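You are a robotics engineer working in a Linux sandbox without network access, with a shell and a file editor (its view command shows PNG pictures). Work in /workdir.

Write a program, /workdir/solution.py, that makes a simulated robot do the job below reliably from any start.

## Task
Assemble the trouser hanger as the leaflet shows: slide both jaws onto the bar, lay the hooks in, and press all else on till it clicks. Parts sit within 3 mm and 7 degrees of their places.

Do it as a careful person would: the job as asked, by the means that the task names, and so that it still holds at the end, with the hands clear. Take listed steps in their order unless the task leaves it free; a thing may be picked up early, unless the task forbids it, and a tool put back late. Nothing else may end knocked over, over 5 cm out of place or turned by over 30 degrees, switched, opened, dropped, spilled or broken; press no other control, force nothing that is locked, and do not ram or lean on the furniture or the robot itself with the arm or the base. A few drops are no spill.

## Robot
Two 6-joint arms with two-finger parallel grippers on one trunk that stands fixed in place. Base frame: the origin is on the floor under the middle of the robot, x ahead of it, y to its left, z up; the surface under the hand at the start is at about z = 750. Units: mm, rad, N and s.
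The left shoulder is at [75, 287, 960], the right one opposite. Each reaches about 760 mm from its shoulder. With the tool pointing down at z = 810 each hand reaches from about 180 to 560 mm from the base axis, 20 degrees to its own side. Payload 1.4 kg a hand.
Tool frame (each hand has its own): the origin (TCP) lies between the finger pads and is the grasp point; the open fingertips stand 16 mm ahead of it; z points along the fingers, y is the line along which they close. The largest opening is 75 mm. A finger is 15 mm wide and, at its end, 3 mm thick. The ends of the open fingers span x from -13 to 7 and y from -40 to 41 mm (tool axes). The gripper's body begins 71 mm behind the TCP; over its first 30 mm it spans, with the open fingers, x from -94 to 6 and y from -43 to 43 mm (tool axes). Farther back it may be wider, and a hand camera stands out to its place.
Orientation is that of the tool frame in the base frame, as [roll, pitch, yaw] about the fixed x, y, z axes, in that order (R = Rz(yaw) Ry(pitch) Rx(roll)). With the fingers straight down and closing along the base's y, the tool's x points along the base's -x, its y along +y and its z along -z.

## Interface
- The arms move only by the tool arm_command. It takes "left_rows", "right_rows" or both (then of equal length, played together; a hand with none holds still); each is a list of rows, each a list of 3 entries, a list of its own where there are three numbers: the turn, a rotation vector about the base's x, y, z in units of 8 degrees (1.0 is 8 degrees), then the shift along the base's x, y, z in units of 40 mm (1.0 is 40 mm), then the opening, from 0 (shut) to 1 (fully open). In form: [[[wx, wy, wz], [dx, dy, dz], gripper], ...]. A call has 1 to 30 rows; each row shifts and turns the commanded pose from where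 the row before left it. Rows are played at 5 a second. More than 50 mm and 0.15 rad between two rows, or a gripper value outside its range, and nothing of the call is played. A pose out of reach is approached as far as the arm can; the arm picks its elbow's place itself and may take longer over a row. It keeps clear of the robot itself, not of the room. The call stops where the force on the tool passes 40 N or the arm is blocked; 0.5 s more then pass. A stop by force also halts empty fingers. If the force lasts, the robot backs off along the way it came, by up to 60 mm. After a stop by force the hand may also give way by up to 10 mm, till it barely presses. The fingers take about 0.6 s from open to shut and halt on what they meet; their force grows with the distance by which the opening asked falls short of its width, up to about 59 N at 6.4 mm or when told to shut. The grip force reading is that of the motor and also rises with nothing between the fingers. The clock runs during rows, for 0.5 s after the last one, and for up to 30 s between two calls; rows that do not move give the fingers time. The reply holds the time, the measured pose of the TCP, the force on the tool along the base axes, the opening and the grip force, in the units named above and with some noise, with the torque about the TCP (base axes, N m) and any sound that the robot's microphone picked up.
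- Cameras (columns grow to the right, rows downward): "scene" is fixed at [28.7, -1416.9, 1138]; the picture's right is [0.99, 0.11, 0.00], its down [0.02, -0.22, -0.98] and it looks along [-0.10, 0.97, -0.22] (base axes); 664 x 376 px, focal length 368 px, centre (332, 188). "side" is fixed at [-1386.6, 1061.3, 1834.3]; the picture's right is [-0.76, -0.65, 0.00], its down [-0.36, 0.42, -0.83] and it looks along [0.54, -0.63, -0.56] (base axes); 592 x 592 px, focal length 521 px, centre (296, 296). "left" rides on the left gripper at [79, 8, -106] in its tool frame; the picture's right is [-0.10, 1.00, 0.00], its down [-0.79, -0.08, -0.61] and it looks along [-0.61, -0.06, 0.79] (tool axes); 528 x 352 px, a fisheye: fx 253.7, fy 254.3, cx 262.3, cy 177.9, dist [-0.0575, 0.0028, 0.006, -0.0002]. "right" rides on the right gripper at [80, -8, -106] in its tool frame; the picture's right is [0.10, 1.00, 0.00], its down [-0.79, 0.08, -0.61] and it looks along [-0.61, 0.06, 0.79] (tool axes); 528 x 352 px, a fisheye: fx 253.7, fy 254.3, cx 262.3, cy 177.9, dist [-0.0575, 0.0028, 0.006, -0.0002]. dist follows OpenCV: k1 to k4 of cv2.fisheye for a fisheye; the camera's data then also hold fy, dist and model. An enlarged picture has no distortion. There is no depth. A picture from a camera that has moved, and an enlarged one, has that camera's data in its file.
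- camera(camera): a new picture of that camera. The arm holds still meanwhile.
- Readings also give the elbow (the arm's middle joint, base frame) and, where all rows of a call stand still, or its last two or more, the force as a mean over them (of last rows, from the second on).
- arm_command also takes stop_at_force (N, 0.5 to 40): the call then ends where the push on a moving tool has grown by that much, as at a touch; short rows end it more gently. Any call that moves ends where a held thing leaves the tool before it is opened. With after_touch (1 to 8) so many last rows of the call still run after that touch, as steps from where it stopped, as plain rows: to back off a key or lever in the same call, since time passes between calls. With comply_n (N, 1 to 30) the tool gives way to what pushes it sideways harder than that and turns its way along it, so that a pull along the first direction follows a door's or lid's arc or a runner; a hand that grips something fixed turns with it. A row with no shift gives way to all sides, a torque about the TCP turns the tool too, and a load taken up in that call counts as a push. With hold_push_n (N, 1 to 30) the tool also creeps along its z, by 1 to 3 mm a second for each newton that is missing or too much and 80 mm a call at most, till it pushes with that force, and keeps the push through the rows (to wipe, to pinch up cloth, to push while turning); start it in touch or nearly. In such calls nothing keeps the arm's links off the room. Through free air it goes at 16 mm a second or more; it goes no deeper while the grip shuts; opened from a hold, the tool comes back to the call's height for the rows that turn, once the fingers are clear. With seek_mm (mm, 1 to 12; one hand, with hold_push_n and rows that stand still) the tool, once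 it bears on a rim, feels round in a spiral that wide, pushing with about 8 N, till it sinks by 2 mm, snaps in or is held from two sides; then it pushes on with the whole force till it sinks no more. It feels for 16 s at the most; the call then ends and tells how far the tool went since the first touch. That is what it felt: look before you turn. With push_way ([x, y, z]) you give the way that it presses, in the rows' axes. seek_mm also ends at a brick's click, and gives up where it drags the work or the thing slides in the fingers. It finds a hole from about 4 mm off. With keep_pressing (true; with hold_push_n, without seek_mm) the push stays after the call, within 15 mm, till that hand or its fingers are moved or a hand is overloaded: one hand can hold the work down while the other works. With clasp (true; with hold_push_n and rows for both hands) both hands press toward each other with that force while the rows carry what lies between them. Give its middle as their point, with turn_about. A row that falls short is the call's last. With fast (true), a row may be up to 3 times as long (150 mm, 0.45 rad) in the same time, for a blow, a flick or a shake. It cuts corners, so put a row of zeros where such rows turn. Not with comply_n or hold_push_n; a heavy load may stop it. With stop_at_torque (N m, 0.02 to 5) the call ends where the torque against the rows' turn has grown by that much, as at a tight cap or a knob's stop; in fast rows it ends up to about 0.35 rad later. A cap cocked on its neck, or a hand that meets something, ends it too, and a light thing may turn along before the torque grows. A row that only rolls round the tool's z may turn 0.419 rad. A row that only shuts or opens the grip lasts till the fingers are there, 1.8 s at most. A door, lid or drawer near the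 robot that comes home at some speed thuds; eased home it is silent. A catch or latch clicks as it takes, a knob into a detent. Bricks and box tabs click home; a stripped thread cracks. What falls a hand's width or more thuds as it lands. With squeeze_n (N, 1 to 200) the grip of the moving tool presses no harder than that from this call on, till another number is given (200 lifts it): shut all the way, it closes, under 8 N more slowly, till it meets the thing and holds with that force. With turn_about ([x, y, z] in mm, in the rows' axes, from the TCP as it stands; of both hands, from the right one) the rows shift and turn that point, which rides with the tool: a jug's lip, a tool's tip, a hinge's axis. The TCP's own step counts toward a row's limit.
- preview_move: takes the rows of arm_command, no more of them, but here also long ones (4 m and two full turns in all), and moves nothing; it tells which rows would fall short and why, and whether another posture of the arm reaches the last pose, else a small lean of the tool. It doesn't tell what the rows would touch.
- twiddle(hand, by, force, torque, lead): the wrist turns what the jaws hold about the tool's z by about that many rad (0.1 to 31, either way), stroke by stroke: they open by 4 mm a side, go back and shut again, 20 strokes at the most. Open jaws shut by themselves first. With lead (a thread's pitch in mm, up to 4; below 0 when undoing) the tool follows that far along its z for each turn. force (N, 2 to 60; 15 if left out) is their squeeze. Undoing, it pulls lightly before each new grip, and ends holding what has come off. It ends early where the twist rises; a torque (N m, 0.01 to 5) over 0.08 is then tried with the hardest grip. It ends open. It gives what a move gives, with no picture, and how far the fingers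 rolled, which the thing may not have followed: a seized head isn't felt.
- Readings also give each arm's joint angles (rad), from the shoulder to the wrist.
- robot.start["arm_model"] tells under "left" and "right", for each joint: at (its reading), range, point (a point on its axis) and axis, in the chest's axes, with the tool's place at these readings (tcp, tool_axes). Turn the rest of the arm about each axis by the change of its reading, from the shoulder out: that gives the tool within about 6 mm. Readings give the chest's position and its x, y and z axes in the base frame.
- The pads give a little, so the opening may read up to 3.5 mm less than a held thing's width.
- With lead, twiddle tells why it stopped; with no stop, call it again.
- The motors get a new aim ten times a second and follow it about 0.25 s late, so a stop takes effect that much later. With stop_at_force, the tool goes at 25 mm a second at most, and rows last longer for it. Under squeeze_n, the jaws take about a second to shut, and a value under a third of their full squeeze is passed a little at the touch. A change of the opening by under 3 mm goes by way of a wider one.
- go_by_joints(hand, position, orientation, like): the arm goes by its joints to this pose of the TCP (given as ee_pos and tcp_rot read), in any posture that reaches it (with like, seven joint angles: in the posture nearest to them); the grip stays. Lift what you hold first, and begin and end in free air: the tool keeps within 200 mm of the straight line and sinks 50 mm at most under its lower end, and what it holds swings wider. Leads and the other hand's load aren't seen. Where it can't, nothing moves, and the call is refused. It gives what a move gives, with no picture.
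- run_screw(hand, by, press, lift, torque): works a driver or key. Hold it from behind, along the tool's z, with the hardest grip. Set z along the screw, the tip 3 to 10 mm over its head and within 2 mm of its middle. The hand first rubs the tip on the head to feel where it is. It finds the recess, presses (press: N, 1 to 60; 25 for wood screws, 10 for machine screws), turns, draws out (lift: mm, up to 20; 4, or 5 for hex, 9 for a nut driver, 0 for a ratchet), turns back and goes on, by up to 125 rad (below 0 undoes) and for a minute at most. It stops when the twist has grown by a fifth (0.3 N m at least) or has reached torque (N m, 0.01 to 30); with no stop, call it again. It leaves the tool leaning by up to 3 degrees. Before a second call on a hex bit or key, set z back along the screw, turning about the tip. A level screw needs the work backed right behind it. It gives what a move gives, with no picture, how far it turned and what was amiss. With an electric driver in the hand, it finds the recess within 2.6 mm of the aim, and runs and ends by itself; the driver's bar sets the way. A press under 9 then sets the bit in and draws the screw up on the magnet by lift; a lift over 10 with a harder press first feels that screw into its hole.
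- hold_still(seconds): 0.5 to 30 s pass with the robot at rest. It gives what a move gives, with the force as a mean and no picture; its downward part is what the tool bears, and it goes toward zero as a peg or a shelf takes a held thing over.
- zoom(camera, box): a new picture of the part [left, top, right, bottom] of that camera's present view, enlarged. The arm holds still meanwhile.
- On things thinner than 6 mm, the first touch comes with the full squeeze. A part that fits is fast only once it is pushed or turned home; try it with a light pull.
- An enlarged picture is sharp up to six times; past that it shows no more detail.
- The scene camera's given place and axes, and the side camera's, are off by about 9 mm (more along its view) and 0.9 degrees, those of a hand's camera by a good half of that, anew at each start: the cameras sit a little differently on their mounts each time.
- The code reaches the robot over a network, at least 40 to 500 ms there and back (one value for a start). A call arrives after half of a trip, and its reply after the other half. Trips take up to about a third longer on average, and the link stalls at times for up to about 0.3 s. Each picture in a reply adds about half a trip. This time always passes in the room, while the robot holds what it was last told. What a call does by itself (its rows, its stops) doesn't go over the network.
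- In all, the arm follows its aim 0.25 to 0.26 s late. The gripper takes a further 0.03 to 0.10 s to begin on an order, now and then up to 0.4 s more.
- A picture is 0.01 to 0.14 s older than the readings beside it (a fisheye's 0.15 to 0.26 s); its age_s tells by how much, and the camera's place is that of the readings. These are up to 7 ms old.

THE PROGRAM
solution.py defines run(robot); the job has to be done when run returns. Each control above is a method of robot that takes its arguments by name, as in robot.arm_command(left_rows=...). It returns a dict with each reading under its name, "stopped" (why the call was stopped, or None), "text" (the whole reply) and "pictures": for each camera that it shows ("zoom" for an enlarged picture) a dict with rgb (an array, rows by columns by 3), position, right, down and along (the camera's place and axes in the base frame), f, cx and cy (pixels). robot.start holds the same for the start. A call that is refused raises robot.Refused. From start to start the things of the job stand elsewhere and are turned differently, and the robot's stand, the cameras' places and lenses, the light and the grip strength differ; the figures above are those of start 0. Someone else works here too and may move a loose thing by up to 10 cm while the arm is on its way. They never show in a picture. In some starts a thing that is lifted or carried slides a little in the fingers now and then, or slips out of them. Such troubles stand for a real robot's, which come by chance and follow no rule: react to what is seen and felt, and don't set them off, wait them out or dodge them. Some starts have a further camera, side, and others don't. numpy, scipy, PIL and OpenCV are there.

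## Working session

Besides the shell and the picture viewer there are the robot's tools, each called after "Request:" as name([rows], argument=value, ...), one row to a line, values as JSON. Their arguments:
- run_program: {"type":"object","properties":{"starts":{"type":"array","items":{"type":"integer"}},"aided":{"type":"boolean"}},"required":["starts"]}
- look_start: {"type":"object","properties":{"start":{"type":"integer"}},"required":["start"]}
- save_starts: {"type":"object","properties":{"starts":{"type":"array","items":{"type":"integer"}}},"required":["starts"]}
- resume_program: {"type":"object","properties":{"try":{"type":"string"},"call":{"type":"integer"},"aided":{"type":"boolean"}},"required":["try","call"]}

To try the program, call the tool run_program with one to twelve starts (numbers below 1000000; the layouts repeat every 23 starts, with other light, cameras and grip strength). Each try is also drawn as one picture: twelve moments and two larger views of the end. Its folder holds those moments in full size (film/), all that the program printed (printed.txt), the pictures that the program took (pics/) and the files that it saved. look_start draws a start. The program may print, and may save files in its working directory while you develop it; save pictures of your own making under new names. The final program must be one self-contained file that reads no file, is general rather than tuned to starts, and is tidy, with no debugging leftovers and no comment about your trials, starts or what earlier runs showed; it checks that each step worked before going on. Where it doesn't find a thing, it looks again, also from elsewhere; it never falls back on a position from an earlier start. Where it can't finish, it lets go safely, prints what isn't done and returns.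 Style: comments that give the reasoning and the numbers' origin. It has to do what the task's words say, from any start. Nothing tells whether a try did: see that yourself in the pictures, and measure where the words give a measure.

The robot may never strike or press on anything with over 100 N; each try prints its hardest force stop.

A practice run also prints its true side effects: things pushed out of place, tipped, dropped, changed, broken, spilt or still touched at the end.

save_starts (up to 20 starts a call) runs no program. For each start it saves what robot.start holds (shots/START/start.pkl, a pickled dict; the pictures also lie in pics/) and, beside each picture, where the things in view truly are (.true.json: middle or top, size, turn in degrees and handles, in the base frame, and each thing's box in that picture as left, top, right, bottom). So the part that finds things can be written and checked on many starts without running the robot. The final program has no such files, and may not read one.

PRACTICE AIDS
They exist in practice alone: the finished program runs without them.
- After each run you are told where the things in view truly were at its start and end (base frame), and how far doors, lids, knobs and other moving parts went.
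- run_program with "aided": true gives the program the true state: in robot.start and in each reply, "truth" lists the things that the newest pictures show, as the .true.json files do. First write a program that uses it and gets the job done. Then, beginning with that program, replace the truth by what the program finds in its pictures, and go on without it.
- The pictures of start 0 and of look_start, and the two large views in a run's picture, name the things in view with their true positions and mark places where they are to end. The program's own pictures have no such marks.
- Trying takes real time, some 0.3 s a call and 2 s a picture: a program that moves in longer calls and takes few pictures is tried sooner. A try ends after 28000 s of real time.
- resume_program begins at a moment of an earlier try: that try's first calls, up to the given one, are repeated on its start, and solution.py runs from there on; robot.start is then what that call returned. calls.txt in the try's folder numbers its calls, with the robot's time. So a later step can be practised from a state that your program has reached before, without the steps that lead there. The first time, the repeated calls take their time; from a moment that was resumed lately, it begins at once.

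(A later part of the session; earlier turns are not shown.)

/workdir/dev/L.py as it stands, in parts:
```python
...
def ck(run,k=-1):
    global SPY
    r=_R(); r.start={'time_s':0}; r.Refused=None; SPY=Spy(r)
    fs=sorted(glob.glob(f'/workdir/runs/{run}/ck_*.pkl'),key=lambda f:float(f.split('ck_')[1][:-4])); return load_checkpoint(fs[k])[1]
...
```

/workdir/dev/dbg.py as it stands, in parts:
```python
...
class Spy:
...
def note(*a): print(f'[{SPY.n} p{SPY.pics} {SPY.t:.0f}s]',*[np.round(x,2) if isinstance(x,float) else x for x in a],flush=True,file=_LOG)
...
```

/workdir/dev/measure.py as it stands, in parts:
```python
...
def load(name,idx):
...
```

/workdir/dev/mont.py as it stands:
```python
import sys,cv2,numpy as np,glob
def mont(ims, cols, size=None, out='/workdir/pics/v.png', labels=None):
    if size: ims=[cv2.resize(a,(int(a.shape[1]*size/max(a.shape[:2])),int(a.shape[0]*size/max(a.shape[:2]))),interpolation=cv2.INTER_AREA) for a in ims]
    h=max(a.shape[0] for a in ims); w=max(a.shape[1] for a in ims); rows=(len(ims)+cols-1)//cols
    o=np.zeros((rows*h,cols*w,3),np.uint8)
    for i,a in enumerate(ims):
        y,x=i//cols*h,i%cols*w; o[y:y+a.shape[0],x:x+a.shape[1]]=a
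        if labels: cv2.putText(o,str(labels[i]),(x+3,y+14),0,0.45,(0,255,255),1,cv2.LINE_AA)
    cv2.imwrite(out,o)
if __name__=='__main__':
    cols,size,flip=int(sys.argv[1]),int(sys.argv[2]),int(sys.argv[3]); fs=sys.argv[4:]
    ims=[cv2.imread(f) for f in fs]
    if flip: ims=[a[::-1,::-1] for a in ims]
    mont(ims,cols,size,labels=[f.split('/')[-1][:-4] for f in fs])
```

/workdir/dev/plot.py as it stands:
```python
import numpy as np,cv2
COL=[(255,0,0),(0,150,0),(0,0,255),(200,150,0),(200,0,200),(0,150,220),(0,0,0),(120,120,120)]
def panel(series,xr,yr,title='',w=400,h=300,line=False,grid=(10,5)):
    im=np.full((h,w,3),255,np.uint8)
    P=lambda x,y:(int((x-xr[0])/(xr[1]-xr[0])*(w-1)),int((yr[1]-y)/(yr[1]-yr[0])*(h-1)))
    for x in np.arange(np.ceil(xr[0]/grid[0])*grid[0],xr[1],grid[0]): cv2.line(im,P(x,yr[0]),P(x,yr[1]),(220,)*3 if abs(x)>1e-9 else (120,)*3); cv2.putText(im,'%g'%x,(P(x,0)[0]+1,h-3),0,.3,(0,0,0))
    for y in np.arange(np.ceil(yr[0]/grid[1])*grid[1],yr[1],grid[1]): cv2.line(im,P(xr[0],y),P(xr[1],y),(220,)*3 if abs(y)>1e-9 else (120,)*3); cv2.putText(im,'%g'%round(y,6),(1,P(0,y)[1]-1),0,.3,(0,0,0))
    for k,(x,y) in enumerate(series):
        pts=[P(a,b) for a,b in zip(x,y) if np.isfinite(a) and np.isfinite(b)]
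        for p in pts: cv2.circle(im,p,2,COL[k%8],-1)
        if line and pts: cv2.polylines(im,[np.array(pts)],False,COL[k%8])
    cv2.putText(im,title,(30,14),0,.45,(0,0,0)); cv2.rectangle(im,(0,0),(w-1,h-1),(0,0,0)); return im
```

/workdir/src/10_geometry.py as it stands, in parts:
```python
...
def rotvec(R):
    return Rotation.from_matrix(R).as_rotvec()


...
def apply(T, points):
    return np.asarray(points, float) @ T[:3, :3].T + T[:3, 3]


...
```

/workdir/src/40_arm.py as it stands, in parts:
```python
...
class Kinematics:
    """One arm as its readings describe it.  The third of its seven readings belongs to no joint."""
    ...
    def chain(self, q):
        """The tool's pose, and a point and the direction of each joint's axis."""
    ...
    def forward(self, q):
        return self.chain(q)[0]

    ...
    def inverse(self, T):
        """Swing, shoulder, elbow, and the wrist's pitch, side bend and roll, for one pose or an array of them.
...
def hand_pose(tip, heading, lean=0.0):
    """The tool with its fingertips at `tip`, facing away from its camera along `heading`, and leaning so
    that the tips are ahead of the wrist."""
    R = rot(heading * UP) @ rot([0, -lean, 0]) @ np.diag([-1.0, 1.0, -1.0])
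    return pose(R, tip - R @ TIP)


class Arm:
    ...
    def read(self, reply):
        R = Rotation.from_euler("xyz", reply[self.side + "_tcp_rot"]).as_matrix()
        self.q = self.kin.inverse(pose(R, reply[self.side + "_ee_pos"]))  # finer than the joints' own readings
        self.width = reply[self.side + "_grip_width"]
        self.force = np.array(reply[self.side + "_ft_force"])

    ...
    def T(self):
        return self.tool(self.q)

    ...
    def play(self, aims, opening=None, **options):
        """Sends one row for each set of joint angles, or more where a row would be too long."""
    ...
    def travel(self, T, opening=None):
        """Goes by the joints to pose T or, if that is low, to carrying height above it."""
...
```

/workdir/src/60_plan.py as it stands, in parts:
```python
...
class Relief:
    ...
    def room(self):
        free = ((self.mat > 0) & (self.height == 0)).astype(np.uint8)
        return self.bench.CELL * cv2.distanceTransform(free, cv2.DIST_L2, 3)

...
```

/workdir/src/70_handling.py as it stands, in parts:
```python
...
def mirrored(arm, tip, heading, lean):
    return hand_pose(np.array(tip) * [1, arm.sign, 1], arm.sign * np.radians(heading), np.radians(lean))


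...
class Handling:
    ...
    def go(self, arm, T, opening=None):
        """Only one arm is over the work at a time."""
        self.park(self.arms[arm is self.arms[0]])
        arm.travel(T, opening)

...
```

```bash
cd /workdir; sed -n 60,311p src/30_vision.py
```

```text
class Body:
    """A shape at a pose.  With a carrier it keeps its pose relative to that and moves along."""

    def __init__(self, shape, T):
        self.shape, self.carrier, self.local = shape, None, T

    @property
    def T(self):
        return self.local if self.carrier is None else self.carrier.T @ self.local

    @T.setter
    def T(self, T):
        self.local = T if self.carrier is None else inv(self.carrier.T) @ T

    @property
    def centre(self):
        return apply(self.T, self.shape.middle)

    def ride_on(self, carrier):
        T = self.T
        self.carrier = carrier
        self.T = T


def ramp(value, zero, one):
    return np.clip((value - zero) / (one - zero), 0, 1)


def likeness(rgb, colour):
    """0 to 1.  The green mat has about half as much red as green; white, grey and black have as much."""
    r, g, b = (rgb[..., i] + 6.0 for i in range(3))
    if colour == "mat":
        return ramp(r / g, 0.84, 0.68) * (1 - likeness(rgb, "blue"))
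    if colour == "blue":  # in a bright picture its blue is clipped, and it pales
        return np.maximum(ramp(b / g, 1.14, 1.3), ramp(b, 195, 225) * ramp(b - r, 45, 70) * ramp(b - g, 3, 16))
    if colour == "red":
        return ramp(r / g, 1.2, 1.6)
    neutral = ramp(r / g, 0.68, 0.84) * ramp(r / g, 1.7, 1.4)
    return 0.6 + 0.4 * neutral if colour == "steel" else neutral  # steel also mirrors what is around it


Edges = collections.namedtuple("Edges", "points across along outline")


def visible_edges(view, body, others, most):
    """At most about `most` edge points of the body that neither it nor the others hide."""
    T = body.T
    points, rounded, across, along, outline = body.shape.edges(apply(inv(T), view.eye))
    keep = np.flatnonzero(view.inside(view.project(apply(T, points))))
    keep = keep[::max(1, round(len(keep) / most))]
    world = apply(T, points[keep])
    sight = unit(view.eye - world)
    seen = np.ones(len(keep), bool)
    for other in [o for o in others if o is not body] + [body]:
        offset = other.centre - view.eye
        near = seen & (offset @ offset - (sight @ offset) ** 2 < (other.shape.radius + 1) ** 2)
        if near.any():
            back = inv(other.T)
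            seen[near] = ~other.shape.hides(apply(back, world[near]), apply(back, view.eye),
                                            -0.05 if other is body else 0.4)
    keep = keep[seen]
    return Edges(apply(T, rounded[keep]), across[keep] @ T[:3, :3].T, along[keep] @ T[:3, :3].T, outline[keep])


def tone(rgb):
    """The square root evens out the grain between dark and bright faces."""
    return np.sqrt(rgb + 10) * 20


def match_edges(view, edges, colour, reach):
    """For each edge point: how far outward the picture's edge lies, how clear it is, and its noise."""
    pixels = view.project(edges.points)
    step = view.project(edges.points + 0.1 * edges.across) - pixels
    per_mm = np.linalg.norm(step, axis=1) * 10
    side = unit(view.project(edges.points + 0.1 * edges.along) - pixels) * np.clip(0.3 * np.median(per_mm), 0.7, 2.5)
    span = np.clip(reach * np.median(per_mm), 1.5, 40)
    offsets = np.arange(-int(span) - 3, int(span) + 4)
    line = pixels[:, None] + offsets[:, None] * unit(step)[:, None]
    profile = sum(view.sample(line + k * side[:, None]) for k in (-1, 0, 1)) / 3
    tones = tone(profile)
    slope = np.linalg.norm(tones[:, 2:] - tones[:, :-2], axis=2) / 2
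    before, here, after = slope[:, :-2], slope[:, 1:-1], slope[:, 2:]
    peak = (here >= before) & (here > after) & (here > 2.5)
    place = offsets[2:-2] + 0.5 * (before - after) / np.minimum(before - 2 * here + after, -1e-6)
    like = likeness(profile, colour)
    inner, outer = like[:, :-4], like[:, 4:]
    right_colours = inner * np.where(edges.outline[:, None], 1 - 0.4 * outer, outer)
    clarity = peak * (0.15 + 0.85 * right_colours) * here / (here + 8)
    best = np.arange(len(pixels)), np.argmax(clarity * np.exp(-(offsets[2:-2] / span) ** 2), axis=1)
    noise = np.hypot(0.08, 0.35 / per_mm) * np.where(edges.outline, 1, 1.6)  # the model's and the pixels' share
    return np.where(clarity[best] > 0, place[best], 0) / per_mm, clarity[best], noise


Fit = collections.namedtuple("Fit", "share count")


def fit(view, body, others, slack, pivot=None, reaches=(2, 1.2, 0.7, 0.4, 0.4), riders=()):
    """Moves the body, with the `riders` that it carries, onto its edges in the picture, in ever narrower searches.

    `slack` is how far its pose may be off: mm along and degrees about its own axes, at `pivot`.
    Returns the share of the edge points in sight that found their edge, and how many were in sight.
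    """
    pivot = body.shape.middle if pivot is None else np.asarray(pivot, float)
    prior = 1 / np.r_[slack[:3], np.radians(slack[3:])] ** 2
    total = np.zeros(6)
    for reach in reaches:
        matches = []
        for member in (body, *riders):
            edges = visible_edges(view, member, others, 250 if reach > 1 else 500)
            if len(edges.points) >= 12:
                matches.append((*edges, *match_edges(view, edges, member.shape.colour, reach)))
        if not matches:
            return Fit(0.0, 0)
        points, across, _, outline, offset, clarity, noise = map(np.concatenate, zip(*matches))
        across = across @ body.T[:3, :3]
        J = np.c_[across, np.cross(apply(inv(body.T), points) - pivot, across)]
        change = np.zeros(6)
        for softness in (0.8, 0.5, 0.3, 0.2):
            width = np.maximum(softness * reach, 1.5 * noise)
            weight = clarity / (1 + ((offset - J @ change) / width) ** 2) ** 2 / (noise ** 2 + (0.1 * reach) ** 2)
            weight /= 6  # neighbouring points share their errors
            H = (J.T * weight) @ J + np.diag(prior)
            change = np.linalg.solve(H, J.T @ (weight * offset) - prior * total)
        total += change
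        body.T = body.T @ motion(pivot, change)
    found = (clarity > 0.15) & (np.abs(offset - J @ change) < 3 * noise)
    # Edges between two faces of one colour are often too faint to see, so they count for less.
    return Fit(np.average(found, weights=np.where(outline, 1, 0.4)), len(found))


def search(view, body, others, reach, degrees=(0,), pivot=None, per_mm=1.6):
    """Tries all level shifts up to `reach` at the given turns.  Returns (score, pose) for each turn."""
    centre = body.centre if pivot is None else apply(body.T, pivot)
    scale = view.focal[0] / np.linalg.norm(centre - view.eye)
    shrink = min(1.0, per_mm / scale)
    small = cv2.resize(view.image, None, fx=shrink, fy=shrink, interpolation=cv2.INTER_AREA)
    like = likeness(small, body.shape.colour).astype(np.float32)
    gx, gy, lx, ly = (cv2.Sobel(a, cv2.CV_32F, *d) / 8 for a in (tone(small), like) for d in ((1, 0), (0, 1)))
    xx, xy, yy = (np.sum(a * b, axis=2) for a, b in ((gx, gx), (gx, gy), (gy, gy)))
    kernel = np.ones((3, 3), np.uint8)
    near_colour = 0.3 + 0.7 * cv2.dilate(like, kernel)
    half = int(reach * scale * shrink) + 1
    maps = []  # for each of 16 outward directions: how well each pixel would do as such an edge
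    for c, s in ((math.cos(a), math.sin(a)) for a in np.arange(16) * np.pi / 8):
        square = np.maximum(xx * (c * c) + xy * (2 * c * s) + yy * (s * s), 0)
        slope = np.sqrt(square)
        score = (square / (xx + yy + 1e-6)) ** 2 * slope / (slope + 6) * near_colour
        score *= 0.7 + np.clip(-2 * (lx * c + ly * s), -0.6, 0.3)
        maps.append(np.pad(cv2.GaussianBlur(cv2.dilate(score, kernel), (0, 0), 0.8), half + 1, constant_values=0.1))
    pixels_per_shift = (view.project(centre + np.eye(3)[:2]) - view.project(centre)).T * shrink
    others = [o for o in others if o is not body]
    results = []
    for turn in np.radians(degrees):
        trial = Body(body.shape, turned(body.T, centre, turn))
        edges = visible_edges(view, trial, others, 160)
        if len(edges.points) < 12:
            results.append((0.0, trial.T))
            continue
        pixels = view.project(edges.points)
        normal = (view.project(edges.points + 0.1 * edges.along) - pixels)[:, ::-1] * [1, -1]
        normal *= np.sign(np.sum(normal * (view.project(edges.points + 0.1 * edges.across) - pixels), axis=1))[:, None]
        directions = np.round(np.arctan2(normal[:, 1], normal[:, 0]) * 8 / np.pi).astype(int) % 16
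        weights = np.where(edges.outline, 1.0, 0.4).astype(np.float32)
        votes = np.zeros((2 * half + 1,) * 2, np.float32)
        for (x, y), k, weight in zip((pixels * shrink).astype(int) + 1, directions, weights):
            votes += weight * maps[k][y:y + 2 * half + 1, x:x + 2 * half + 1]
        y, x = np.unravel_index(np.argmax(votes), votes.shape)
        step = np.linalg.solve(pixels_per_shift, [x - half, y - half])
        results.append((votes[y, x] / weights.sum(), shift(*step) @ trial.T))
    return results


def best_of(results):
    return max(results, key=lambda result: result[0])


def blobs(view, known):
    """Patches of a wide picture that are neither mat nor a known body: (colour, bench points) for each."""
    rows, columns = np.indices(view.size[::-1])
    pixels = np.stack([columns, rows], axis=-1) + 0.5
    free = view.inside(pixels) & ~view.silhouette(known, 3)
    for colour in ("white", "blue", "red"):  # "white" also takes grey, black and steel
        count, labels, stats, _ = cv2.connectedComponentsWithStats(
            (free & (likeness(view.image, colour) > 0.5)).astype(np.uint8))
        for label in range(1, count):
            if 20 < stats[label, cv2.CC_STAT_AREA] < 25000:
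                mask = (labels == label).astype(np.uint8)
                rim = max(cv2.findContours(mask, cv2.RETR_EXTERNAL, cv2.CHAIN_APPROX_NONE)[0], key=len)[:, 0]
                yield colour, view.on_plane(rim + 0.5, TABLE + 8)


def enclosing_ball(patch):
    (x, y), radius = cv2.minEnclosingCircle(patch[:, :2].astype(np.float32))
    return np.array([x, y, patch[0, 2]]), radius


def share_in_sight(view, body, others):
    """How much of the body is in the picture and not behind one of the others."""
    points = apply(body.T, body.shape.points[::len(body.shape.points) // 60])
    seen = view.inside(view.project(points))
    for other in others:
        if other is not body:
            seen &= ~other.shape.hides(apply(inv(other.T), points), apply(inv(other.T), view.eye), -0.5)
    return seen.mean()


def has_its_shade(view, body, others):
    """Against the mat's green, black is about 0.6 times as bright, grey 1.6, steel 1.9 and white 2.3."""
    low, high = dict(black=(0, 1.05), grey=(1.05, 9), steel=(0.9, 9), white=(1.3, 9)).get(body.shape.colour, (0, 9))
    green = view.image[::2, ::2, 1]
    own = green[(view.silhouette([body], 0) & ~view.silhouette(others, 2))[::2, ::2]]
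    mat = green[likeness(view.image[::2, ::2], "mat") > 0.9]
    return len(own) > 0 and len(mat) > 0 and low < np.percentile(own, 75) / np.median(mat) < high


def find(view, kind, centre, reach, others):
    """The best poses of one kind near `centre`, at any turn, as (share of edges found, body)."""
    shape = kind.shape
    start = Body(shape, flat(*centre[:2], 0) @ shift(*-shape.middle[:2]))
    coarse = 6 / shape.radius ** 0.6  # so coarse that a turn of 5 degrees moves no edge by much over a pixel
    results = search(view, start, others, reach, range(0, kind.period, 10), per_mm=coarse)
    scores = np.array([score for score, _ in results])
    peaks = (scores >= np.roll(scores, 1)) & (scores >= np.roll(scores, -1)) & (scores > max(0.8 * scores.max(), 0.33))
    found = []
    for i in [i for i in np.argsort(-scores) if peaks[i]][:3]:
        body = Body(shape, results[i][1])
        body.T = best_of(search(view, body, others, 2 + shape.radius / 25, (-5, -2.5, 0, 2.5, 5), None, 1.5 * coarse))[1]
        reaches = [r for r in (9, 7, 5, 4, 3) if r < shape.radius / 10] + [3, 2, 1.5, 1, 0.6, 0.5]
        share = fit(view, body, others, [30, 30, 25, 3, 3, 10], reaches=reaches).share
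        if (share > 0.55 and abs(body.T[2, 3] - TABLE) < 35 and share_in_sight(view, body, others) > 0.55
                and has_its_shade(view, body, others)):
            found.append((share, body))
    return found


def recognise(view, colour, patch, others):
    """The part in a patch as (share of edges found, kind, pose), or None."""
    centre, radius = enclosing_ball(patch)
    found = []
    for kind in KINDS:
        size = kind.shape.radius
        if (kind.shape.colour if kind.shape.colour in ("blue", "red") else "white") == colour \
                and 0.55 * size < radius < 1.3 * size + 10:
            for share, body in find(view, kind, centre, 8 + size / 4, others):
                # A mere corner of something larger can find most of a small part's edges.
                fills_patch = (np.linalg.norm(view.project(patch) - view.project(body.centre), axis=1).max()
                               < np.linalg.norm(view.project(apply(body.T, kind.shape.corners))
                                                - view.project(body.centre), axis=1).max() * (1 + 5 / size))
                if share > (0.65 if fills_patch else 0.85):
                    found.append((share, kind, body.T))
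    return best_of(found) if found else None
```

```bash
cd /workdir; cat dev/lg dev/ov.py dev/pu.py dev/ev.py dev/st.py dev/ed.py dev/build.py dev/plansim.py dev/t_noise.py; head -30 dev/L.py
```

```text
#!/bin/bash
grep "^\[[0-9]* p" /workdir/runs/$1/log.txt | grep -v "CHECKPOINT\|==== \|set_aside\|   part " | sed 's/hold([^)]*) //; s/ [0-9]*s\]/]/; s/  */ /g; s/\[ /[/g' | cut -c1-130 | awk -F'[][ ]' -v a=${2:-0} -v b=${3:-99999} '$2>=a && $2<=b'
exec(open('/workdir/dev/L.py').read())
ims=[];lab=[]
for a in sys.argv[3:]:
    if 'start' in a: D=rundata(a)
    else: ims.append(overlay(D,int(a))); lab.append(a)
mont(ims,int(sys.argv[1]),int(sys.argv[2]),labels=lab)
exec(open('/workdir/dev/L.py').read())
P=pulses(sys.argv[1]); R=[tuple(map(int,a.split('-'))) for a in sys.argv[2:]]; A={a.side:a for a in ck(sys.argv[1],0).arms}
i=lambda v:' '.join(f'{x:3.0f}' for x in v*1000)
for p in P:
    if any(a<=p['n']<=b for a,b in R):
        s=p['side']; ref=p['aims'][0]-p['q0'] if p['who']=='pulse' else p['aims'][-1]-p['q0']
        w=np.r_[p['r'][s+'_ft_force'],1000*np.array(p['r'][s+'_ft_torque'])]; lead=-A[s].kin.jacobian(p['q'],(0,0,0)).T@w/Arm.STIFFNESS
        print(p['n'],p['who'][:3],s[0],'|',i(ref[1:5]),'|',i((p['q']-p['q0'])[1:5]),'| off',i(lead-(p['aims'][-1]-p['q'])),'| dq',i((np.array(p['r'][s+'_joint angles'])[[1,3]]-p['q'][1:3])),'|',(p['tip'][2]-750).round(1), p['q'][2].round(2))
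# unexpected moves of things, from the truth of aided runs
import sys,pickle,re,numpy as np
K={'white hanger frame':'frame','large grey hook':'large hook','small grey hook':'small hook','blue hanger jaw':'jaw','white neck cover':'neck cover','red size button':'button','black grip pad':'pad','white hanger lever':'lever','wide steel spring':'spring','grey end stop':'end stop'}
only=[a for a in sys.argv[1:] if 'start' not in a and '-' not in a]; R=[tuple(map(int,a.split('-'))) for a in sys.argv[1:] if '-' in a]
for run in [a for a in sys.argv[1:] if 'start' in a]:
    D=pickle.load(open(f'/workdir/runs/{run}/data.pkl','rb')); print('==',run)
    ops=[(int(m[1]),m[2]) for m in re.finditer(r'\[(\d+) .*?>> (?:pick|draw_in) ([a-z ]+) <',open(f'/workdir/runs/{run}/log.txt').read())]
    T=[]
    for n,name,who,k,r in [(0,'camera',0,0,D['start'])]+D['calls']:
        if name not in('zoom','camera'): continue
        seen=[t for t in r.get('truth') or [] if t['name'] in K]; used=[]; out=[]
        seen.sort(key=lambda t:min([np.linalg.norm(x['c']-t['centre']) for x in T if x['k']==K[t['name']]]+[1e9]))
        for t in seen:
            kk=K[t['name']]; c=np.array(t['centre']); C=[x for x in T if x['k']==kk]; cand=[x for x in C if not any(x is u for u in used)]
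            x=min(cand,key=lambda x:np.linalg.norm(x['c']-c),default=None)
            if x is None or (len(C)<(2 if kk in('jaw','pad','lever','spring','end stop') else 1) and np.linalg.norm(x['c']-c)>5):
                x=dict(k=kk,c=c,yaw=t['yaw'],n=n,tilt=t['tilt']); T.append(x)
            used.append(x); dy=(t['yaw']-x['yaw']+180)%360-180; op=([o for m,o in ops if m<n] or [''])[-1]
            lim=(0.5,0.5) if only else (5,5)
            if np.linalg.norm(x['c']-c)>lim[0] or abs(dy)>lim[1] or abs(t['tilt']-x['tilt'])>lim[1]:
                if (kk in only and any(a<=n<=b for a,b in R)) if only else ((op!=kk and op!='frame' and not(kk=='frame' and np.linalg.norm(x['c']-c)<12)) or abs(t['tilt']-x['tilt'])>8): out.append((kk,f"{x['n']}-{n} {kk} {x['c'].astype(int)}+{(c-x['c']).astype(int)} yaw{dy:+.0f} tilt{t['tilt']:.0f} ({op})",c))
                x.update(c=c,yaw=t['yaw'],tilt=t['tilt'])
            x['n']=n
        fr=next(x for x in T if x['k']=='frame') if any(x['k']=='frame' for x in T) else None
        for kk,s,c in out:
            if only or kk=='frame' or fr is None: print(' ',s); continue
            a=np.radians(fr['yaw']); d=(c-fr['c'])[:2]; u=d@[np.cos(a),np.sin(a)]; v=d@[-np.sin(a),np.cos(a)]+12
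            rid={'large hook':(0,65),'small hook':(0,-28),'button':(0,0),'neck cover':(0,28),'jaw':(120,-16),'pad':(120,-52),'lever':(120,-16),'spring':(120,-24),'end stop':(155,0)}[kk]
            if not(abs(abs(u)-rid[0])<25 and abs(v-rid[1])<12 and c[2]<772): print(' ',s)
import sys,re,collections
S=collections.defaultdict(list)
for run in sys.argv[1:]:
    cur=None
    for l in open(f'/workdir/runs/{run}/log.txt'):
        m=re.match(r'\[(\d+) p\d+ \d+s\] (.*)',l)
        if not m: continue
        n,t=int(m[1]),m[2]
        if cur and (t.startswith('CHECKP') or t.startswith('SETBACK')):
            S[cur[0]].append(f"{run.split('start')[1]}:{n-cur[1]}{'r'*cur[2] if cur[2]<4 else 'r%d'%cur[2]}{cur[3]}{'X' if t[0]=='S' else ''}"); cur=None
        k=re.match(r'>> (?:insert|slide_on) (.*?)( on the \w+)? <',t)
        if k: cur=[k[1],n,0,'']
        if cur and t.startswith('RIM'): cur[2]+=1
        if cur and t.startswith('pressed') and int(t.split()[1])>4: cur[3]='p'+t.split()[1]
for k,v in S.items(): print(k,' '.join(v))
def sub(f,a,b):
    f=f if '/' in f else [g for g in __import__('glob').glob(f'/workdir/src/{f}*.py')][0]
    s=open(f).read(); assert s.count(a)==1,(f,a[:80],s.count(a)); open(f,'w').write(s.replace(a,b))
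import sys,glob
src='\n\n'.join(open(f).read() for f in sorted(glob.glob('/workdir/src/*.py')))
cfg=dict(a.split('=') for a in sys.argv[1:] if '=' in a)
if cfg: src+=f'\nCFG={cfg!r}\n'
for extra in [a for a in sys.argv[1:] if '=' not in a]: src+='\n\n'+open(f'/workdir/dev/{extra}.py').read()
open('/workdir/solution.py','w').write(src); compile(src,'solution.py','exec'); print(len(src.splitlines()),'lines')
exec(open('/workdir/dev/L.py').read())
note=lambda *a:None
Job.advance=_advance
OUT=[]
def pick(self,part,o): self.held=part; OUT.append(f'{o.grip.arm.side[0].upper()}:{part}@{o.grip.lean}')
def put(self,o): self.held.T=o.T; OUT[-1]+=f'>({o.T[0,3]:.0f},{o.T[1,3]:.0f},{np.degrees(yaw_of(o.T)):.0f})'
def ins(self,seat,o): p=self.held; p.T=self.frame.T@seat.in_frame; p.ride_on(self.base_of(seat)); p.seat=seat; seat.part=p; OUT[-1]+='!'
def dr(self,p,a,b): p.T=b.T; OUT.append(f'DRAG {a.grip.arm.side[0]}:{p}@{a.grip.lean}/{a.grip.hold.askew}')
Job.draw_in=dr; Job.pick=pick; Job.put=put; Job.insert=Job.slide_on=ins
ims=[]
for run in sys.argv[1:]:
    j=ck(run,0); j.bench.weed(); OUT.clear(); t0=time.time()
    r=Relief(j.bench); im=np.dstack([np.clip(r.height*10,0,255),r.mat*90,(r.owner>=0)*255]).astype(np.uint8)
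    try:
        for seat in j.seats:
            for _ in range(12):
                if seat.part is None: j.advance(seat)
            if seat.part is None: raise Setback('loop '+str(seat))
    except Setback as e: OUT.append('SETBACK '+str(e))
    if j.site is not None:
        for o in outlines(FRAME.shape,j.site)+[apply(j.site,footprints(s)) for s in j.seats]: cv2.polylines(im,[cv2.convexHull(np.stack(j.bench.cells(o)[::-1],1).astype(np.int32))],True,(0,255,255))
    ims.append(im[450:50:-1,::-1])
    print(run,len(j.bench.parts),len(OUT),f'{time.time()-t0:.0f}s',' '.join(OUT))
mont(ims,3,440)
def run(robot):
    global SPY
    SPY=Spy(robot); a=Arm(SPY,'left'); f=lambda v:' '.join(f'{x*1000:.0f}' for x in v)
    def jr(): return np.array(SPY.calls[-1][4]['left_joint angles'])[Kinematics.JOINTS]
    for bend in (0.35,):
        r=next(r for r in np.arange(600,300,-0.5) if a.kin.inverse(hand_pose(np.array([58+r*.8,287-r*.6,800]),-0.64,0.3))[2]-0.24>bend)
        a.travel(hand_pose(np.array([58+r*.8,287-r*.6,800]),-0.64,0.3),0); a.play([a.q]); q=a.q.copy(); j0=jr()
        def series(name,fn,n=8):
            o=[]
            for k in range(n): fn(k); o.append(jr()-j0)
            o=np.array(o); print(bend,name,'| sh',f(o[:,1]),'| el',f(o[:,2]),'| wr',f(o[:,3]))
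        series('zero',lambda k:a.play([q,q]))
        series('tiny',lambda k:a.play([q+np.eye(6)[5]*.002,q]))
        series('roll',lambda k:a.play([q+np.eye(6)[5]*.05*(-1)**k,q]))
        series('pitch',lambda k:a.play([q+np.eye(6)[3]*.04*(-1)**k,q]))
        series('shoulder',lambda k:a.play([q+np.eye(6)[1]*.05*(-1)**k,q]))
        series('zero',lambda k:a.play([q,q]),4)
        series('rebase',lambda k:a.play([a.q,a.q]))
        series('rebase1',lambda k:a.play([a.q]))
        series('rebase6',lambda k:a.play([a.q]*6))
        series('pitch rebase',lambda k:a.play([a.q+np.eye(6)[3]*.04*(-1)**k,a.q]))
    print(SPY._r.arm_command(left_rows=[[[0,0,0],[0.01234,0,0],0]])['text'])
import sys,os,json,glob,pickle,time; sys.path.insert(0,'/workdir/dev')
from mont import mont
from plot import panel
for _f in sorted(glob.glob('/workdir/src/*.py')): exec(compile(open(_f).read(),_f,'exec'))
np.set_printoptions(precision=2, suppress=True, linewidth=200)
KIND={'white hanger frame':'frame','large grey hook':'large hook','small grey hook':'small hook','blue hanger jaw':'jaw','white neck cover':'cover','red size button':'button','black grip pad':'pad','white hanger lever':'lever','wide steel spring':'spring','grey end stop':'stop'}
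def draw(view,bodies,others=(),up=1,flip=True,crop=False):
    im=cv2.resize(view.rgb[:,:,::-1],None,fx=up,fy=up,interpolation=cv2.INTER_CUBIC); allp=[]
    for b in bodies:
        e=visible_edges(view,b,list(others)+list(bodies),3000)
        if not len(e.points): continue
        off,st,no=match_edges(view,e,b.shape.colour,0.4); ok=(st>0.15)&(np.abs(off)<3*no)
        P=view.project(e.points)*up; allp.append(P)
        for p,o in zip(P,ok): cv2.circle(im,(int((p[0]-.5)*16),int((p[1]-.5)*16)),14,(0,255,0) if o else (0,0,255),-1,cv2.LINE_AA,4)
    if crop and allp:
        P=np.vstack(allp); lo=np.maximum(P.min(0)-15,0).astype(int); hi=(P.max(0)+15).astype(int); im=im[lo[1]:hi[1],lo[0]:hi[0]]
    return np.ascontiguousarray(im[::-1,::-1]) if flip else im
def true_pose(t,shape):
    return flat(*t['centre'][:2],np.radians(t['yaw']))@shift(-shape.middle[0],-shape.middle[1])
def truth_of(s):
    T={}
    for f in glob.glob(f'/workdir/shots/{s}/pics/*.true.json'):
        for t in json.load(open(f))['things']:
            if t['name'] in KIND: T[(t['name'],tuple(t['centre']))]=t
    return list(T.values())
def loadpic(f):
    c=json.load(open(f[:-4]+'.json')); c['rgb']=cv2.imread(f)[:,:,::-1].copy(); return c
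class _R: pass
def replay(run):
    D=pickle.load(open(f'/workdir/runs/{run}/data.pkl','rb')); r=_R(); r.start=D['start']
```

```bash
cd /workdir; sed -n 30,75p dev/L.py; cat > /tmp/a.py <<'E'
exec(open('/workdir/dev/L.py').read())
import collections
for s in (0,1,3,4,5,6,7,8,9,10,11):
    D=pickle.load(open(f'/workdir/runs/020_start{s}/data.pkl','rb')); A={a.side:a for a in ck(f'020_start{s}',0).arms}
    last=-9; c=0
    for n,name,who,k,r in D['calls']:
        for key in r:
            if 'out of reach' in key:
                side=key.split()[0]; a=A[side]; q=np.array(r[side+'_joint angles'])[Kinematics.JOINTS]; T,P,_=a.kin.chain(q)
                if n>last+12 and c<3: c+=1; print(s,n,who,side,str(r[key])[:90],'q',q,'tcp',T[:3,3].round(),'wr',P[3].round(),'cam',apply(T,[80,0,-106]).round(),'back',apply(T,[-94,0,-85]).round())
                last=n
a=A['left']; print(a.kin.low,a.kin.high,a.kin.zero,a.kin.sense,a.kin.shoulder,a.kin.out,a.kin.upper,a.kin.fore,a.kin.drop,a.kin.wrist)
E
OMP_NUM_THREADS=1 python3 /tmp/a.py
```

```text
    D=pickle.load(open(f'/workdir/runs/{run}/data.pkl','rb')); r=_R(); r.start=D['start']
    fs=[f for f in sorted(glob.glob(f'/workdir/runs/{run}/pics/*.png')) if not os.path.basename(f).startswith('000')]
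    L=[l for l in D['log'] if l['what'] in('wide','fingers','blob')]; assert len(L)==len(fs),(len(L),len(fs))
    for l,f in zip(L,fs): l['file']=f
    return D,{s:Arm(r,s) for s in('left','right')}
GOOD=(0,1,2,3,4,5,6,8,10,11)
OFFLINE=1
_plain={k:globals()[k] for k in('fit','find_fingertips')}
exec(open('/workdir/dev/dbg.py').read()); globals().update(_plain)
def rundata(run):
    D=pickle.load(open(f'/workdir/runs/{run}/data.pkl','rb'))
    D['files']=[None]+sorted([f for f in glob.glob(f'/workdir/runs/{run}/pics/*.png') if not os.path.basename(f).startswith('000')],key=lambda f:int(os.path.basename(f).split('_')[0]))
    n=sum(c[1] in('zoom','camera') for c in D['calls']); D['files']=[None]+D['files'][len(D['files'])-n:]
    return D
def ck(run,k=-1):
    global SPY
    r=_R(); r.start={'time_s':0}; r.Refused=None; SPY=Spy(r)
    fs=sorted(glob.glob(f'/workdir/runs/{run}/ck_*.pkl'),key=lambda f:float(f.split('ck_')[1][:-4])); return load_checkpoint(fs[k])[1]
BYNAME={k.name:k for k in KINDS}
def refit(D,f):
    v=View(loadpic(D['files'][f['pic']]),f['view']); O=[Body(BYNAME[n].shape if isinstance(n,str) else hand_shape(round(n)),T) for n,T in f['others']]
    return v,Body(BYNAME[f['name']].shape,f['T'].copy()),O
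def overlay(D,pic):
    F=[f for f in D['fits'] if f['pic']==pic]
    if not F: return np.ascontiguousarray(cv2.imread(D['files'][pic])[::-1,::-1])
    F=list({(f['name'],f['who']):f for f in F}.values())
    im=cv2.imread(D['files'][pic])
    for f,col in zip(F,[(0,255,0),(0,255,255),(255,255,0),(255,0,255)]*3):
        v,b,O=refit(D,f); e=visible_edges(v,b,O,3000)
        if not len(e.points): continue
        off,st,no=match_edges(v,e,b.shape.colour,0.4); ok=(st>0.15)&(np.abs(off)<3*no)
        for p,o in zip(v.project(e.points),ok): cv2.circle(im,(int((p[0]-.5)*16),int((p[1]-.5)*16)),16,col if o else (0,0,255),-1,cv2.LINE_AA,4)
    return np.ascontiguousarray(im[::-1,::-1])
def pulses(run,base=None):
    D=rundata(run); j=ck(run,0); A={a.side:a for a in j.arms}; out=[]
    n0=int(open(f'/workdir/runs/{run}/log.txt').read().split('CHECKPOINT call ')[1].split()[0])
    if D['start']['time_s']==0:
        rr=_R(); rr.start=D['start']; n0=0; old=A; A={s:Arm(rr,s) for s in A}
        for s in A: A[s].errors=old[s].errors
    for n,name,who,k,r in D['calls']:
        if name!='arm_command' or n<=n0: continue
        side='left' if 'left_rows' in k else 'right'; a=A[side]; q0=a.q; prev=a.kin.inverse(a.aim); aims=[]
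        for w,d,g in k[side+'_rows']:
            a.aim=pose(rot(np.radians(w)*8)@a.aim[:3,:3],a.aim[:3,3]+np.array(d)*40); aims.append(a.kin.inverse(a.aim))
        a.read(r); out.append(dict(n=n,who=who,side=side,q0=q0,prev=prev,aims=np.array(aims),q=a.q,f=a.force,w=a.width,tip=a.tip,lev=a.leverage(a.q),r=r))
    return out
3 721 follow left row 13 (row 13: the arm would meet the robot's body; short by 6.0 mm and 0.017 rad) q [1.13 0.65 1.66 0.51 2.05 1.06] tcp [295. -95. 815.] wr [ 233.  -63. 1049.] cam [171. -91. 861.] back [329. -87. 937.]
7 792 follow right row 2 (row 2: the arm would meet the robot's body; short by 7.0 mm and 0.0 rad) q [0.59 0.14 2.48 0.2  1.72 0.57] tcp [ 284. -151.  796.] wr [ 251. -171. 1038.] cam [ 173. -154.  869.] back [ 344. -156.  907.]
7 818 pulse right row 1 (row 1: the arm would meet the robot's body; short by 6.0 mm and 0.052 rad) q [0.6  0.11 2.26 1.11 1.63 0.57] tcp [ 174. -205.  874.] wr [ 278. -151. 1089.] cam [ 122. -181.  994.] back [ 286. -184.  930.]
8 800 follow right row 2 (row 2: the arm would meet the robot's body; short by 7.0 mm and 0.0 rad) q [0.61 0.19 2.44 0.21 1.76 0.57] tcp [ 292. -148.  793.] wr [ 257. -161. 1035.] cam [ 180. -150.  865.] back [ 350. -147.  905.]
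9 375 follow left row 28 (row 28: the arm would meet the robot's body; short by 5.0 mm and 0.035 rad) q [ 0.72  0.17  2.4   0.61  1.53 -1.16] tcp [246. 180. 805.] wr [ 245.  136. 1046.] cam [277. 256. 909.] back [222.  91. 892.]
10 494 follow left row 2 (row 2: the arm would meet the robot's body; short by 3.0 mm and 0.0 rad) q [0.89 0.44 2.06 0.43 1.82 0.87] tcp [286.  33. 793.] wr [ 265.   45. 1037.] cam [176.  33. 868.] back [348.  33. 904.]
10 691 pulse left row 1 (row 1: the arm would meet the robot's body; short by 15.0 mm and 0.0 rad) q [0.9  0.46 2.05 0.45 1.83 0.88] tcp [283.  35. 789.] wr [ 266.   42. 1033.] cam [175.  33. 865.] back [347.  34. 898.]
10 709 pulse left row 1 (row 1: the arm would meet the robot's body; short by 16.0 mm and 0.035 rad) q [0.89 0.47 2.05 0.43 1.8  0.88] tcp [281.  32. 784.] wr [ 267.   42. 1029.] cam [174.  31. 863.] back [347.  33. 893.]
[-2.58 -1.54  0.03 -1.54  0.03 -2.06] [3.02 2.06 3.05 1.54 3.11 2.06] [0.   1.57 0.24 1.33 1.57 0.  ] [-1. -1.  1. -1.  1. -1.] [ 60. 300. 960.] 20.035967658189115 263.9870451366884 252.18758890952583 73.97580516015448 [ -44.07    0.01 -166.25]
```

View /workdir/start0/pics/000_side.png

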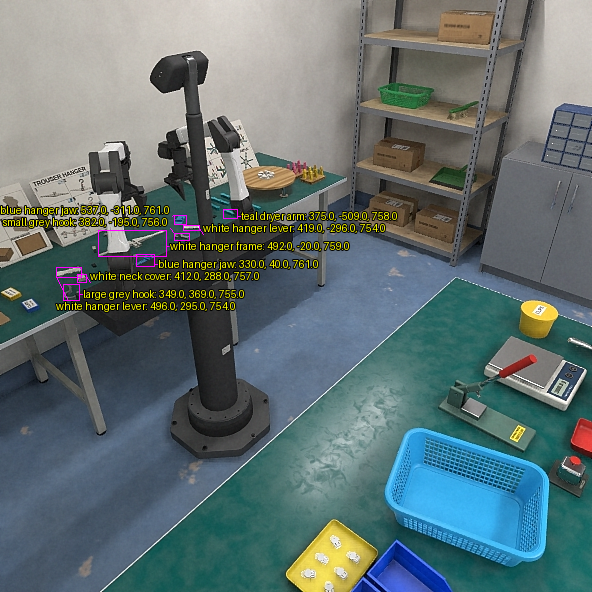

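```bash
cd /workdir; cat > dev/t_body.py <<'E'
def run(robot):
    global SPY
    SPY=Spy(robot); H=Handling(SPY); rng=np.random.default_rng(int(robot.start['left_ee_pos'][0]*10)); out=[]; t0=time.time()
    def row(A,B): return [(np.degrees(rotvec(B[:3,:3]@A[:3,:3].T))/8).tolist(),((B[:3,3]-A[:3,3])/40).tolist(),0.6]
    for a in H.arms:
        H.go(a,mirrored(a,(420,150,830),0,0),45); n=0
        while n<70:
            y=a.sign*rng.uniform(-160,480); z=rng.choice([755,765,790,800,880]); h=rng.uniform(-2,2); lean=np.radians(rng.choice([-20,-10,0,0,10,20,30,40]))
            P=[hand_pose(np.array([x,y,z]),h,lean) for x in np.arange(390,150,-8)]
            ok=[a.kin.room(a.kin.inverse(T))>0.03 for T in P]
            if not all(ok[:15]): continue
            P=P[:(ok+[False]).index(False)]
            r=robot.preview_move(**{a.side+'_rows':[row(A,B) for A,B in zip([a.aim]+P,P)]}); n+=1
            out.append((a.side,P,r['text']))
            if n<3 and a.sign>0: note(r['text'][:700],list(r))
    pickle.dump((out,robot.start['arm_model'],robot.start['chest position']),open('body.pkl','wb')); note('real',time.time()-t0)
    a=H.arms[0]; T=mirrored(a,(330,60,800),0,0); H.go(a,T)
    def bias(name):
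        q=a.kin.inverse(T); o=[]
        for s in (1,-1):
            a.play([q+s*0.07*np.array([1,-.7,1,1,1,1])*k/5 for k in (2,4,5,5,4,3,2,1,0)]+[q]); o.append(a.q-q)
        note(name,(np.mean(o,0)*1000).round())
    T=mirrored(a,(350,60,850),0,0); a.travel(T); bias('before')
    q=a.kin.inverse(T); a.play([a.kin.inverse(mirrored(a,(x,40,790),0,10)) for x in range(350,240,-10)]); note(a.kin.forward(a.q)[:3,3],a.aim[:3,3]); a.aim=a.kin.forward(a.q); a.travel(T); bias('after short, rebased')
    R=a.kin.forward(a.q); r=SPY.go_by_joints(hand='left',position=R[:3,3].tolist(),orientation=Rotation.from_matrix(R[:3,:3]).as_euler('xyz').tolist()); q0=a.q; a.read(r); note('gbj moved',(a.q-q0)*1000); a.aim=R; bias('after gbj')
E
python3 dev/build.py dbg t_body
```

```text
2076 lines
```

Request:
run_program(starts=[0,1,2,3], aided=true)

```text
start 0: the program ran to its end; ended at 86 s after 156 calls; force stops 0; side effects: none; picture: runs/022_start0/film.png
truly, at the start (base frame, mm): white hanger frame middle [492.0, -20.0, 759.0], turned 85.0 degrees; large grey hook middle [349.0, 369.0, 755.0], turned 65.0 degrees; small grey hook middle [382.0, -195.0, 756.0], turned 105.0 degrees; blue hanger jaw middle [330.0, 40.0, 761.0], turned -174.0 degrees; blue hanger jaw middle [537.0, -311.0, 761.0], turned 38.0 degrees; white neck cover middle [412.0, 288.0, 757.0], turned -19.0 degrees; red size button middle [635.0, -211.0, 755.0], turned 176.0 degrees; black grip pad middle [462.0, 201.0, 754.0], turned 168.0 degrees; white hanger lever middle [496.0, 295.0, 754.0], turned 161.0 degrees; wide steel spring middle [572.0, 129.0, 760.0], turned -24.0 degrees; grey end stop middle [389.0, 51.0, 757.0], turned 164.0 degrees; black grip pad middle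 [430.0, -435.0, 754.0], turned 99.0 degrees; white hanger lever middle [419.0, -296.0, 754.0], turned 130.0 degrees; wide steel spring middle [621.0, -113.0, 760.0], turned 156.0 degrees; grey end stop middle [659.0, 16.0, 757.0], turned -68.0 degrees; teal dryer arm middle [375.0, -509.0, 758.0], turned 2.0 degrees
truly, at the end (base frame, mm): white hanger frame middle [492.0, -20.0, 759.0], turned 85.0 degrees; large grey hook middle [349.0, 369.0, 755.0], turned 65.0 degrees; small grey hook middle [382.0, -195.0, 756.0], turned 105.0 degrees; blue hanger jaw middle [330.0, 40.0, 761.0], turned -174.0 degrees; blue hanger jaw middle [537.0, -311.0, 761.0], turned 38.0 degrees; white neck cover middle [412.0, 288.0, 757.0], turned -19.0 degrees; red size button middle [635.0, -211.0, 755.0], turned 176.0 degrees; white hanger lever middle [496.0, 295.0, 754.0], turned 161.0 degrees; wide steel spring middle [572.0, 129.0, 760.0], turned -24.0 degrees; grey end stop middle [389.0, 51.0, 757.0], turned 164.0 degrees; black grip pad middle [430.0, -435.0, 754.0], turned 99.0 degrees; white hanger lever middle [419.0, -296.0, 754.0], turned 130.0 degrees; wide steel spring middle [621.0, -113.0, 760.0], turned 156.0 degrees; grey end stop middle [659.0, 16.0, 757.0], turned -68.0 degrees; teal dryer arm middle [375.0, -509.0, 758.0], turned 2.0 degrees; teal dryer arm middle [375.0, -573.0, 758.0], turned 180.0 degrees

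start 1: the program ran to its end; ended at 83 s after 156 calls; force stops 0; side effects: none; picture: runs/022_start1/film.png
truly, at the start (base frame, mm): white hanger frame middle [507.0, -60.0, 759.0], turned -90.0 degrees; large grey hook middle [615.0, 114.0, 755.0], turned 91.0 degrees; small grey hook middle [375.0, -466.0, 756.0], turned -21.0 degrees; blue hanger jaw middle [418.0, 231.0, 761.0], turned 158.0 degrees; blue hanger jaw middle [367.0, -110.0, 761.0], turned 140.0 degrees; white neck cover middle [727.0, 243.0, 757.0], turned -141.0 degrees; red size button middle [441.0, -98.0, 755.0], turned -138.0 degrees; black grip pad middle [497.0, 283.0, 754.0], turned 135.0 degrees; white hanger lever middle [387.0, 55.0, 754.0], turned 171.0 degrees; wide steel spring middle [544.0, 214.0, 760.0], turned -141.0 degrees; grey end stop middle [393.0, -225.0, 757.0], turned -108.0 degrees; black grip pad middle [686.0, -275.0, 754.0], turned 75.0 degrees; white hanger lever middle [598.0, -414.0, 754.0], turned -157.0 degrees; wide steel spring middle [673.0, -171.0, 760.0], turned -130.0 degrees; grey end stop middle [634.0, -107.0, 757.0], turned 58.0 degrees; blue packet middle [425.0, 465.0, 758.0], turned -6.0 degrees
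truly, at the end (base frame, mm): white hanger frame middle [507.0, -60.0, 759.0], turned -90.0 degrees; large grey hook middle [615.0, 114.0, 755.0], turned 91.0 degrees; small grey hook middle [375.0, -466.0, 756.0], turned -21.0 degrees; blue hanger jaw middle [418.0, 231.0, 761.0], turned 158.0 degrees; blue hanger jaw middle [341.0, -158.0, 761.0], turned 141.0 degrees; white neck cover middle [727.0, 243.0, 757.0], turned -141.0 degrees; red size button middle [441.0, -98.0, 755.0], turned -138.0 degrees; black grip pad middle [497.0, 283.0, 754.0], turned 135.0 degrees; white hanger lever middle [387.0, 55.0, 754.0], turned 171.0 degrees; wide steel spring middle [544.0, 214.0, 760.0], turned -141.0 degrees; grey end stop middle [393.0, -225.0, 757.0], turned -108.0 degrees; black grip pad middle [686.0, -275.0, 754.0], turned 75.0 degrees; white hanger lever middle [598.0, -414.0, 754.0], turned -157.0 degrees; wide steel spring middle [673.0, -171.0, 760.0], turned -130.0 degrees; grey end stop middle [634.0, -107.0, 757.0], turned 58.0 degrees; teal dryer arm middle [425.0, -559.0, 758.0], turned 2.0 degrees

start 2: the program ran to its end; ended at 66 s after 156 calls; force stops 0; side effects: none; picture: runs/022_start2/film.png
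truly, at the start (base frame, mm): white hanger frame middle [407.0, -60.0, 759.0], turned -90.0 degrees; large grey hook middle [559.0, 40.0, 755.0], turned 69.0 degrees; small grey hook middle [275.0, -199.0, 756.0], turned -6.0 degrees; blue hanger jaw middle [436.0, 174.0, 761.0], turned 47.0 degrees; blue hanger jaw middle [433.0, -432.0, 761.0], turned 116.0 degrees; white neck cover middle [292.0, 101.0, 757.0], turned 62.0 degrees; red size button middle [495.0, -180.0, 755.0], turned -161.0 degrees; black grip pad middle [288.0, 251.0, 754.0], turned 130.0 degrees; white hanger lever middle [343.0, 345.0, 754.0], turned 105.0 degrees; wide steel spring middle [563.0, 205.0, 760.0], turned -123.0 degrees; grey end stop middle [342.0, -71.0, 757.0], turned -106.0 degrees; black grip pad middle [341.0, -23.0, 754.0], turned 96.0 degrees; white hanger lever middle [549.0, -89.0, 754.0], turned -178.0 degrees; wide steel spring middle [477.0, -342.0, 760.0], turned -27.0 degrees; grey end stop middle [233.0, 77.0, 757.0], turned 131.0 degrees; blue packet middle [325.0, 465.0, 758.0], turned -6.0 degrees
truly, at the end (base frame, mm): white hanger frame middle [407.0, -60.0, 759.0], turned -90.0 degrees; large grey hook middle [559.0, 40.0, 755.0], turned 69.0 degrees; small grey hook middle [275.0, -199.0, 756.0], turned -6.0 degrees; blue hanger jaw middle [436.0, 174.0, 761.0], turned 47.0 degrees; blue hanger jaw middle [433.0, -432.0, 761.0], turned 116.0 degrees; white neck cover middle [292.0, 101.0, 757.0], turned 62.0 degrees; red size button middle [495.0, -180.0, 755.0], turned -161.0 degrees; black grip pad middle [288.0, 251.0, 754.0], turned 130.0 degrees; white hanger lever middle [343.0, 345.0, 754.0], turned 105.0 degrees; wide steel spring middle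 [563.0, 205.0, 760.0], turned -123.0 degrees; grey end stop middle [342.0, -71.0, 757.0], turned -106.0 degrees; black grip pad middle [341.0, -23.0, 754.0], turned 96.0 degrees; white hanger lever middle [549.0, -89.0, 754.0], turned -178.0 degrees; wide steel spring middle [477.0, -342.0, 760.0], turned -27.0 degrees; grey end stop middle [233.0, 77.0, 757.0], turned 131.0 degrees; teal dryer arm middle [325.0, -559.0, 758.0], turned 2.0 degrees

start 3: the program ran to its end; ended at 111 s after 156 calls; force stops 0; side effects: none; picture: runs/022_start3/film.png
truly, at the start (base frame, mm): white hanger frame middle [461.0, -73.0, 759.0], turned -96.0 degrees; large grey hook middle [597.0, -232.0, 755.0], turned -175.0 degrees; small grey hook middle [331.0, -376.0, 756.0], turned -161.0 degrees; blue hanger jaw middle [313.0, 29.0, 761.0], turned -45.0 degrees; blue hanger jaw middle [515.0, -482.0, 761.0], turned 82.0 degrees; white neck cover middle [510.0, 192.0, 757.0], turned 130.0 degrees; red size button middle [576.0, -357.0, 755.0], turned 93.0 degrees; black grip pad middle [343.0, 197.0, 754.0], turned 79.0 degrees; white hanger lever middle [337.0, 352.0, 754.0], turned -48.0 degrees; wide steel spring middle [623.0, 17.0, 760.0], turned -178.0 degrees; grey end stop middle [630.0, 239.0, 757.0], turned 7.0 degrees; black grip pad middle [573.0, 21.0, 754.0], turned -10.0 degrees; white hanger lever middle [343.0, -155.0, 754.0], turned 104.0 degrees; wide steel spring middle [560.0, -45.0, 760.0], turned 8.0 degrees; teal dryer arm middle [375.0, -559.0, 758.0], turned 2.0 degrees; teal dryer arm middle [535.0, -559.0, 758.0], turned 178.0 degrees
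truly, at the end (base frame, mm): white hanger frame middle [461.0, -73.0, 759.0], turned -96.0 degrees; large grey hook middle [597.0, -232.0, 755.0], turned -175.0 degrees; small grey hook middle [331.0, -376.0, 756.0], turned -161.0 degrees; blue hanger jaw middle [313.0, 29.0, 761.0], turned -45.0 degrees; blue hanger jaw middle [515.0, -482.0, 761.0], turned 82.0 degrees; white neck cover middle [510.0, 192.0, 757.0], turned 130.0 degrees; red size button middle [576.0, -357.0, 755.0], turned 93.0 degrees; black grip pad middle [343.0, 197.0, 754.0], turned 79.0 degrees; white hanger lever middle [337.0, 352.0, 754.0], turned -48.0 degrees; wide steel spring middle [623.0, 17.0, 760.0], turned -178.0 degrees; black grip pad middle [573.0, 21.0, 754.0], turned -10.0 degrees; white hanger lever middle [343.0, -155.0, 754.0], turned 104.0 degrees; wide steel spring middle [560.0, -45.0, 760.0], turned 8.0 degrees; grey end stop middle [595.0, -122.0, 757.0], turned -127.0 degrees; teal dryer arm middle [375.0, -559.0, 758.0], turned 2.0 degrees; teal dryer arm middle [375.0, -623.0, 758.0], turned 180.0 degrees
truly, parts that move: brown mailer right inner wall turns from 90 (shut) to 0 (open) degrees: 0 at the start, 0 to 0 on the way, 0 at the end
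```

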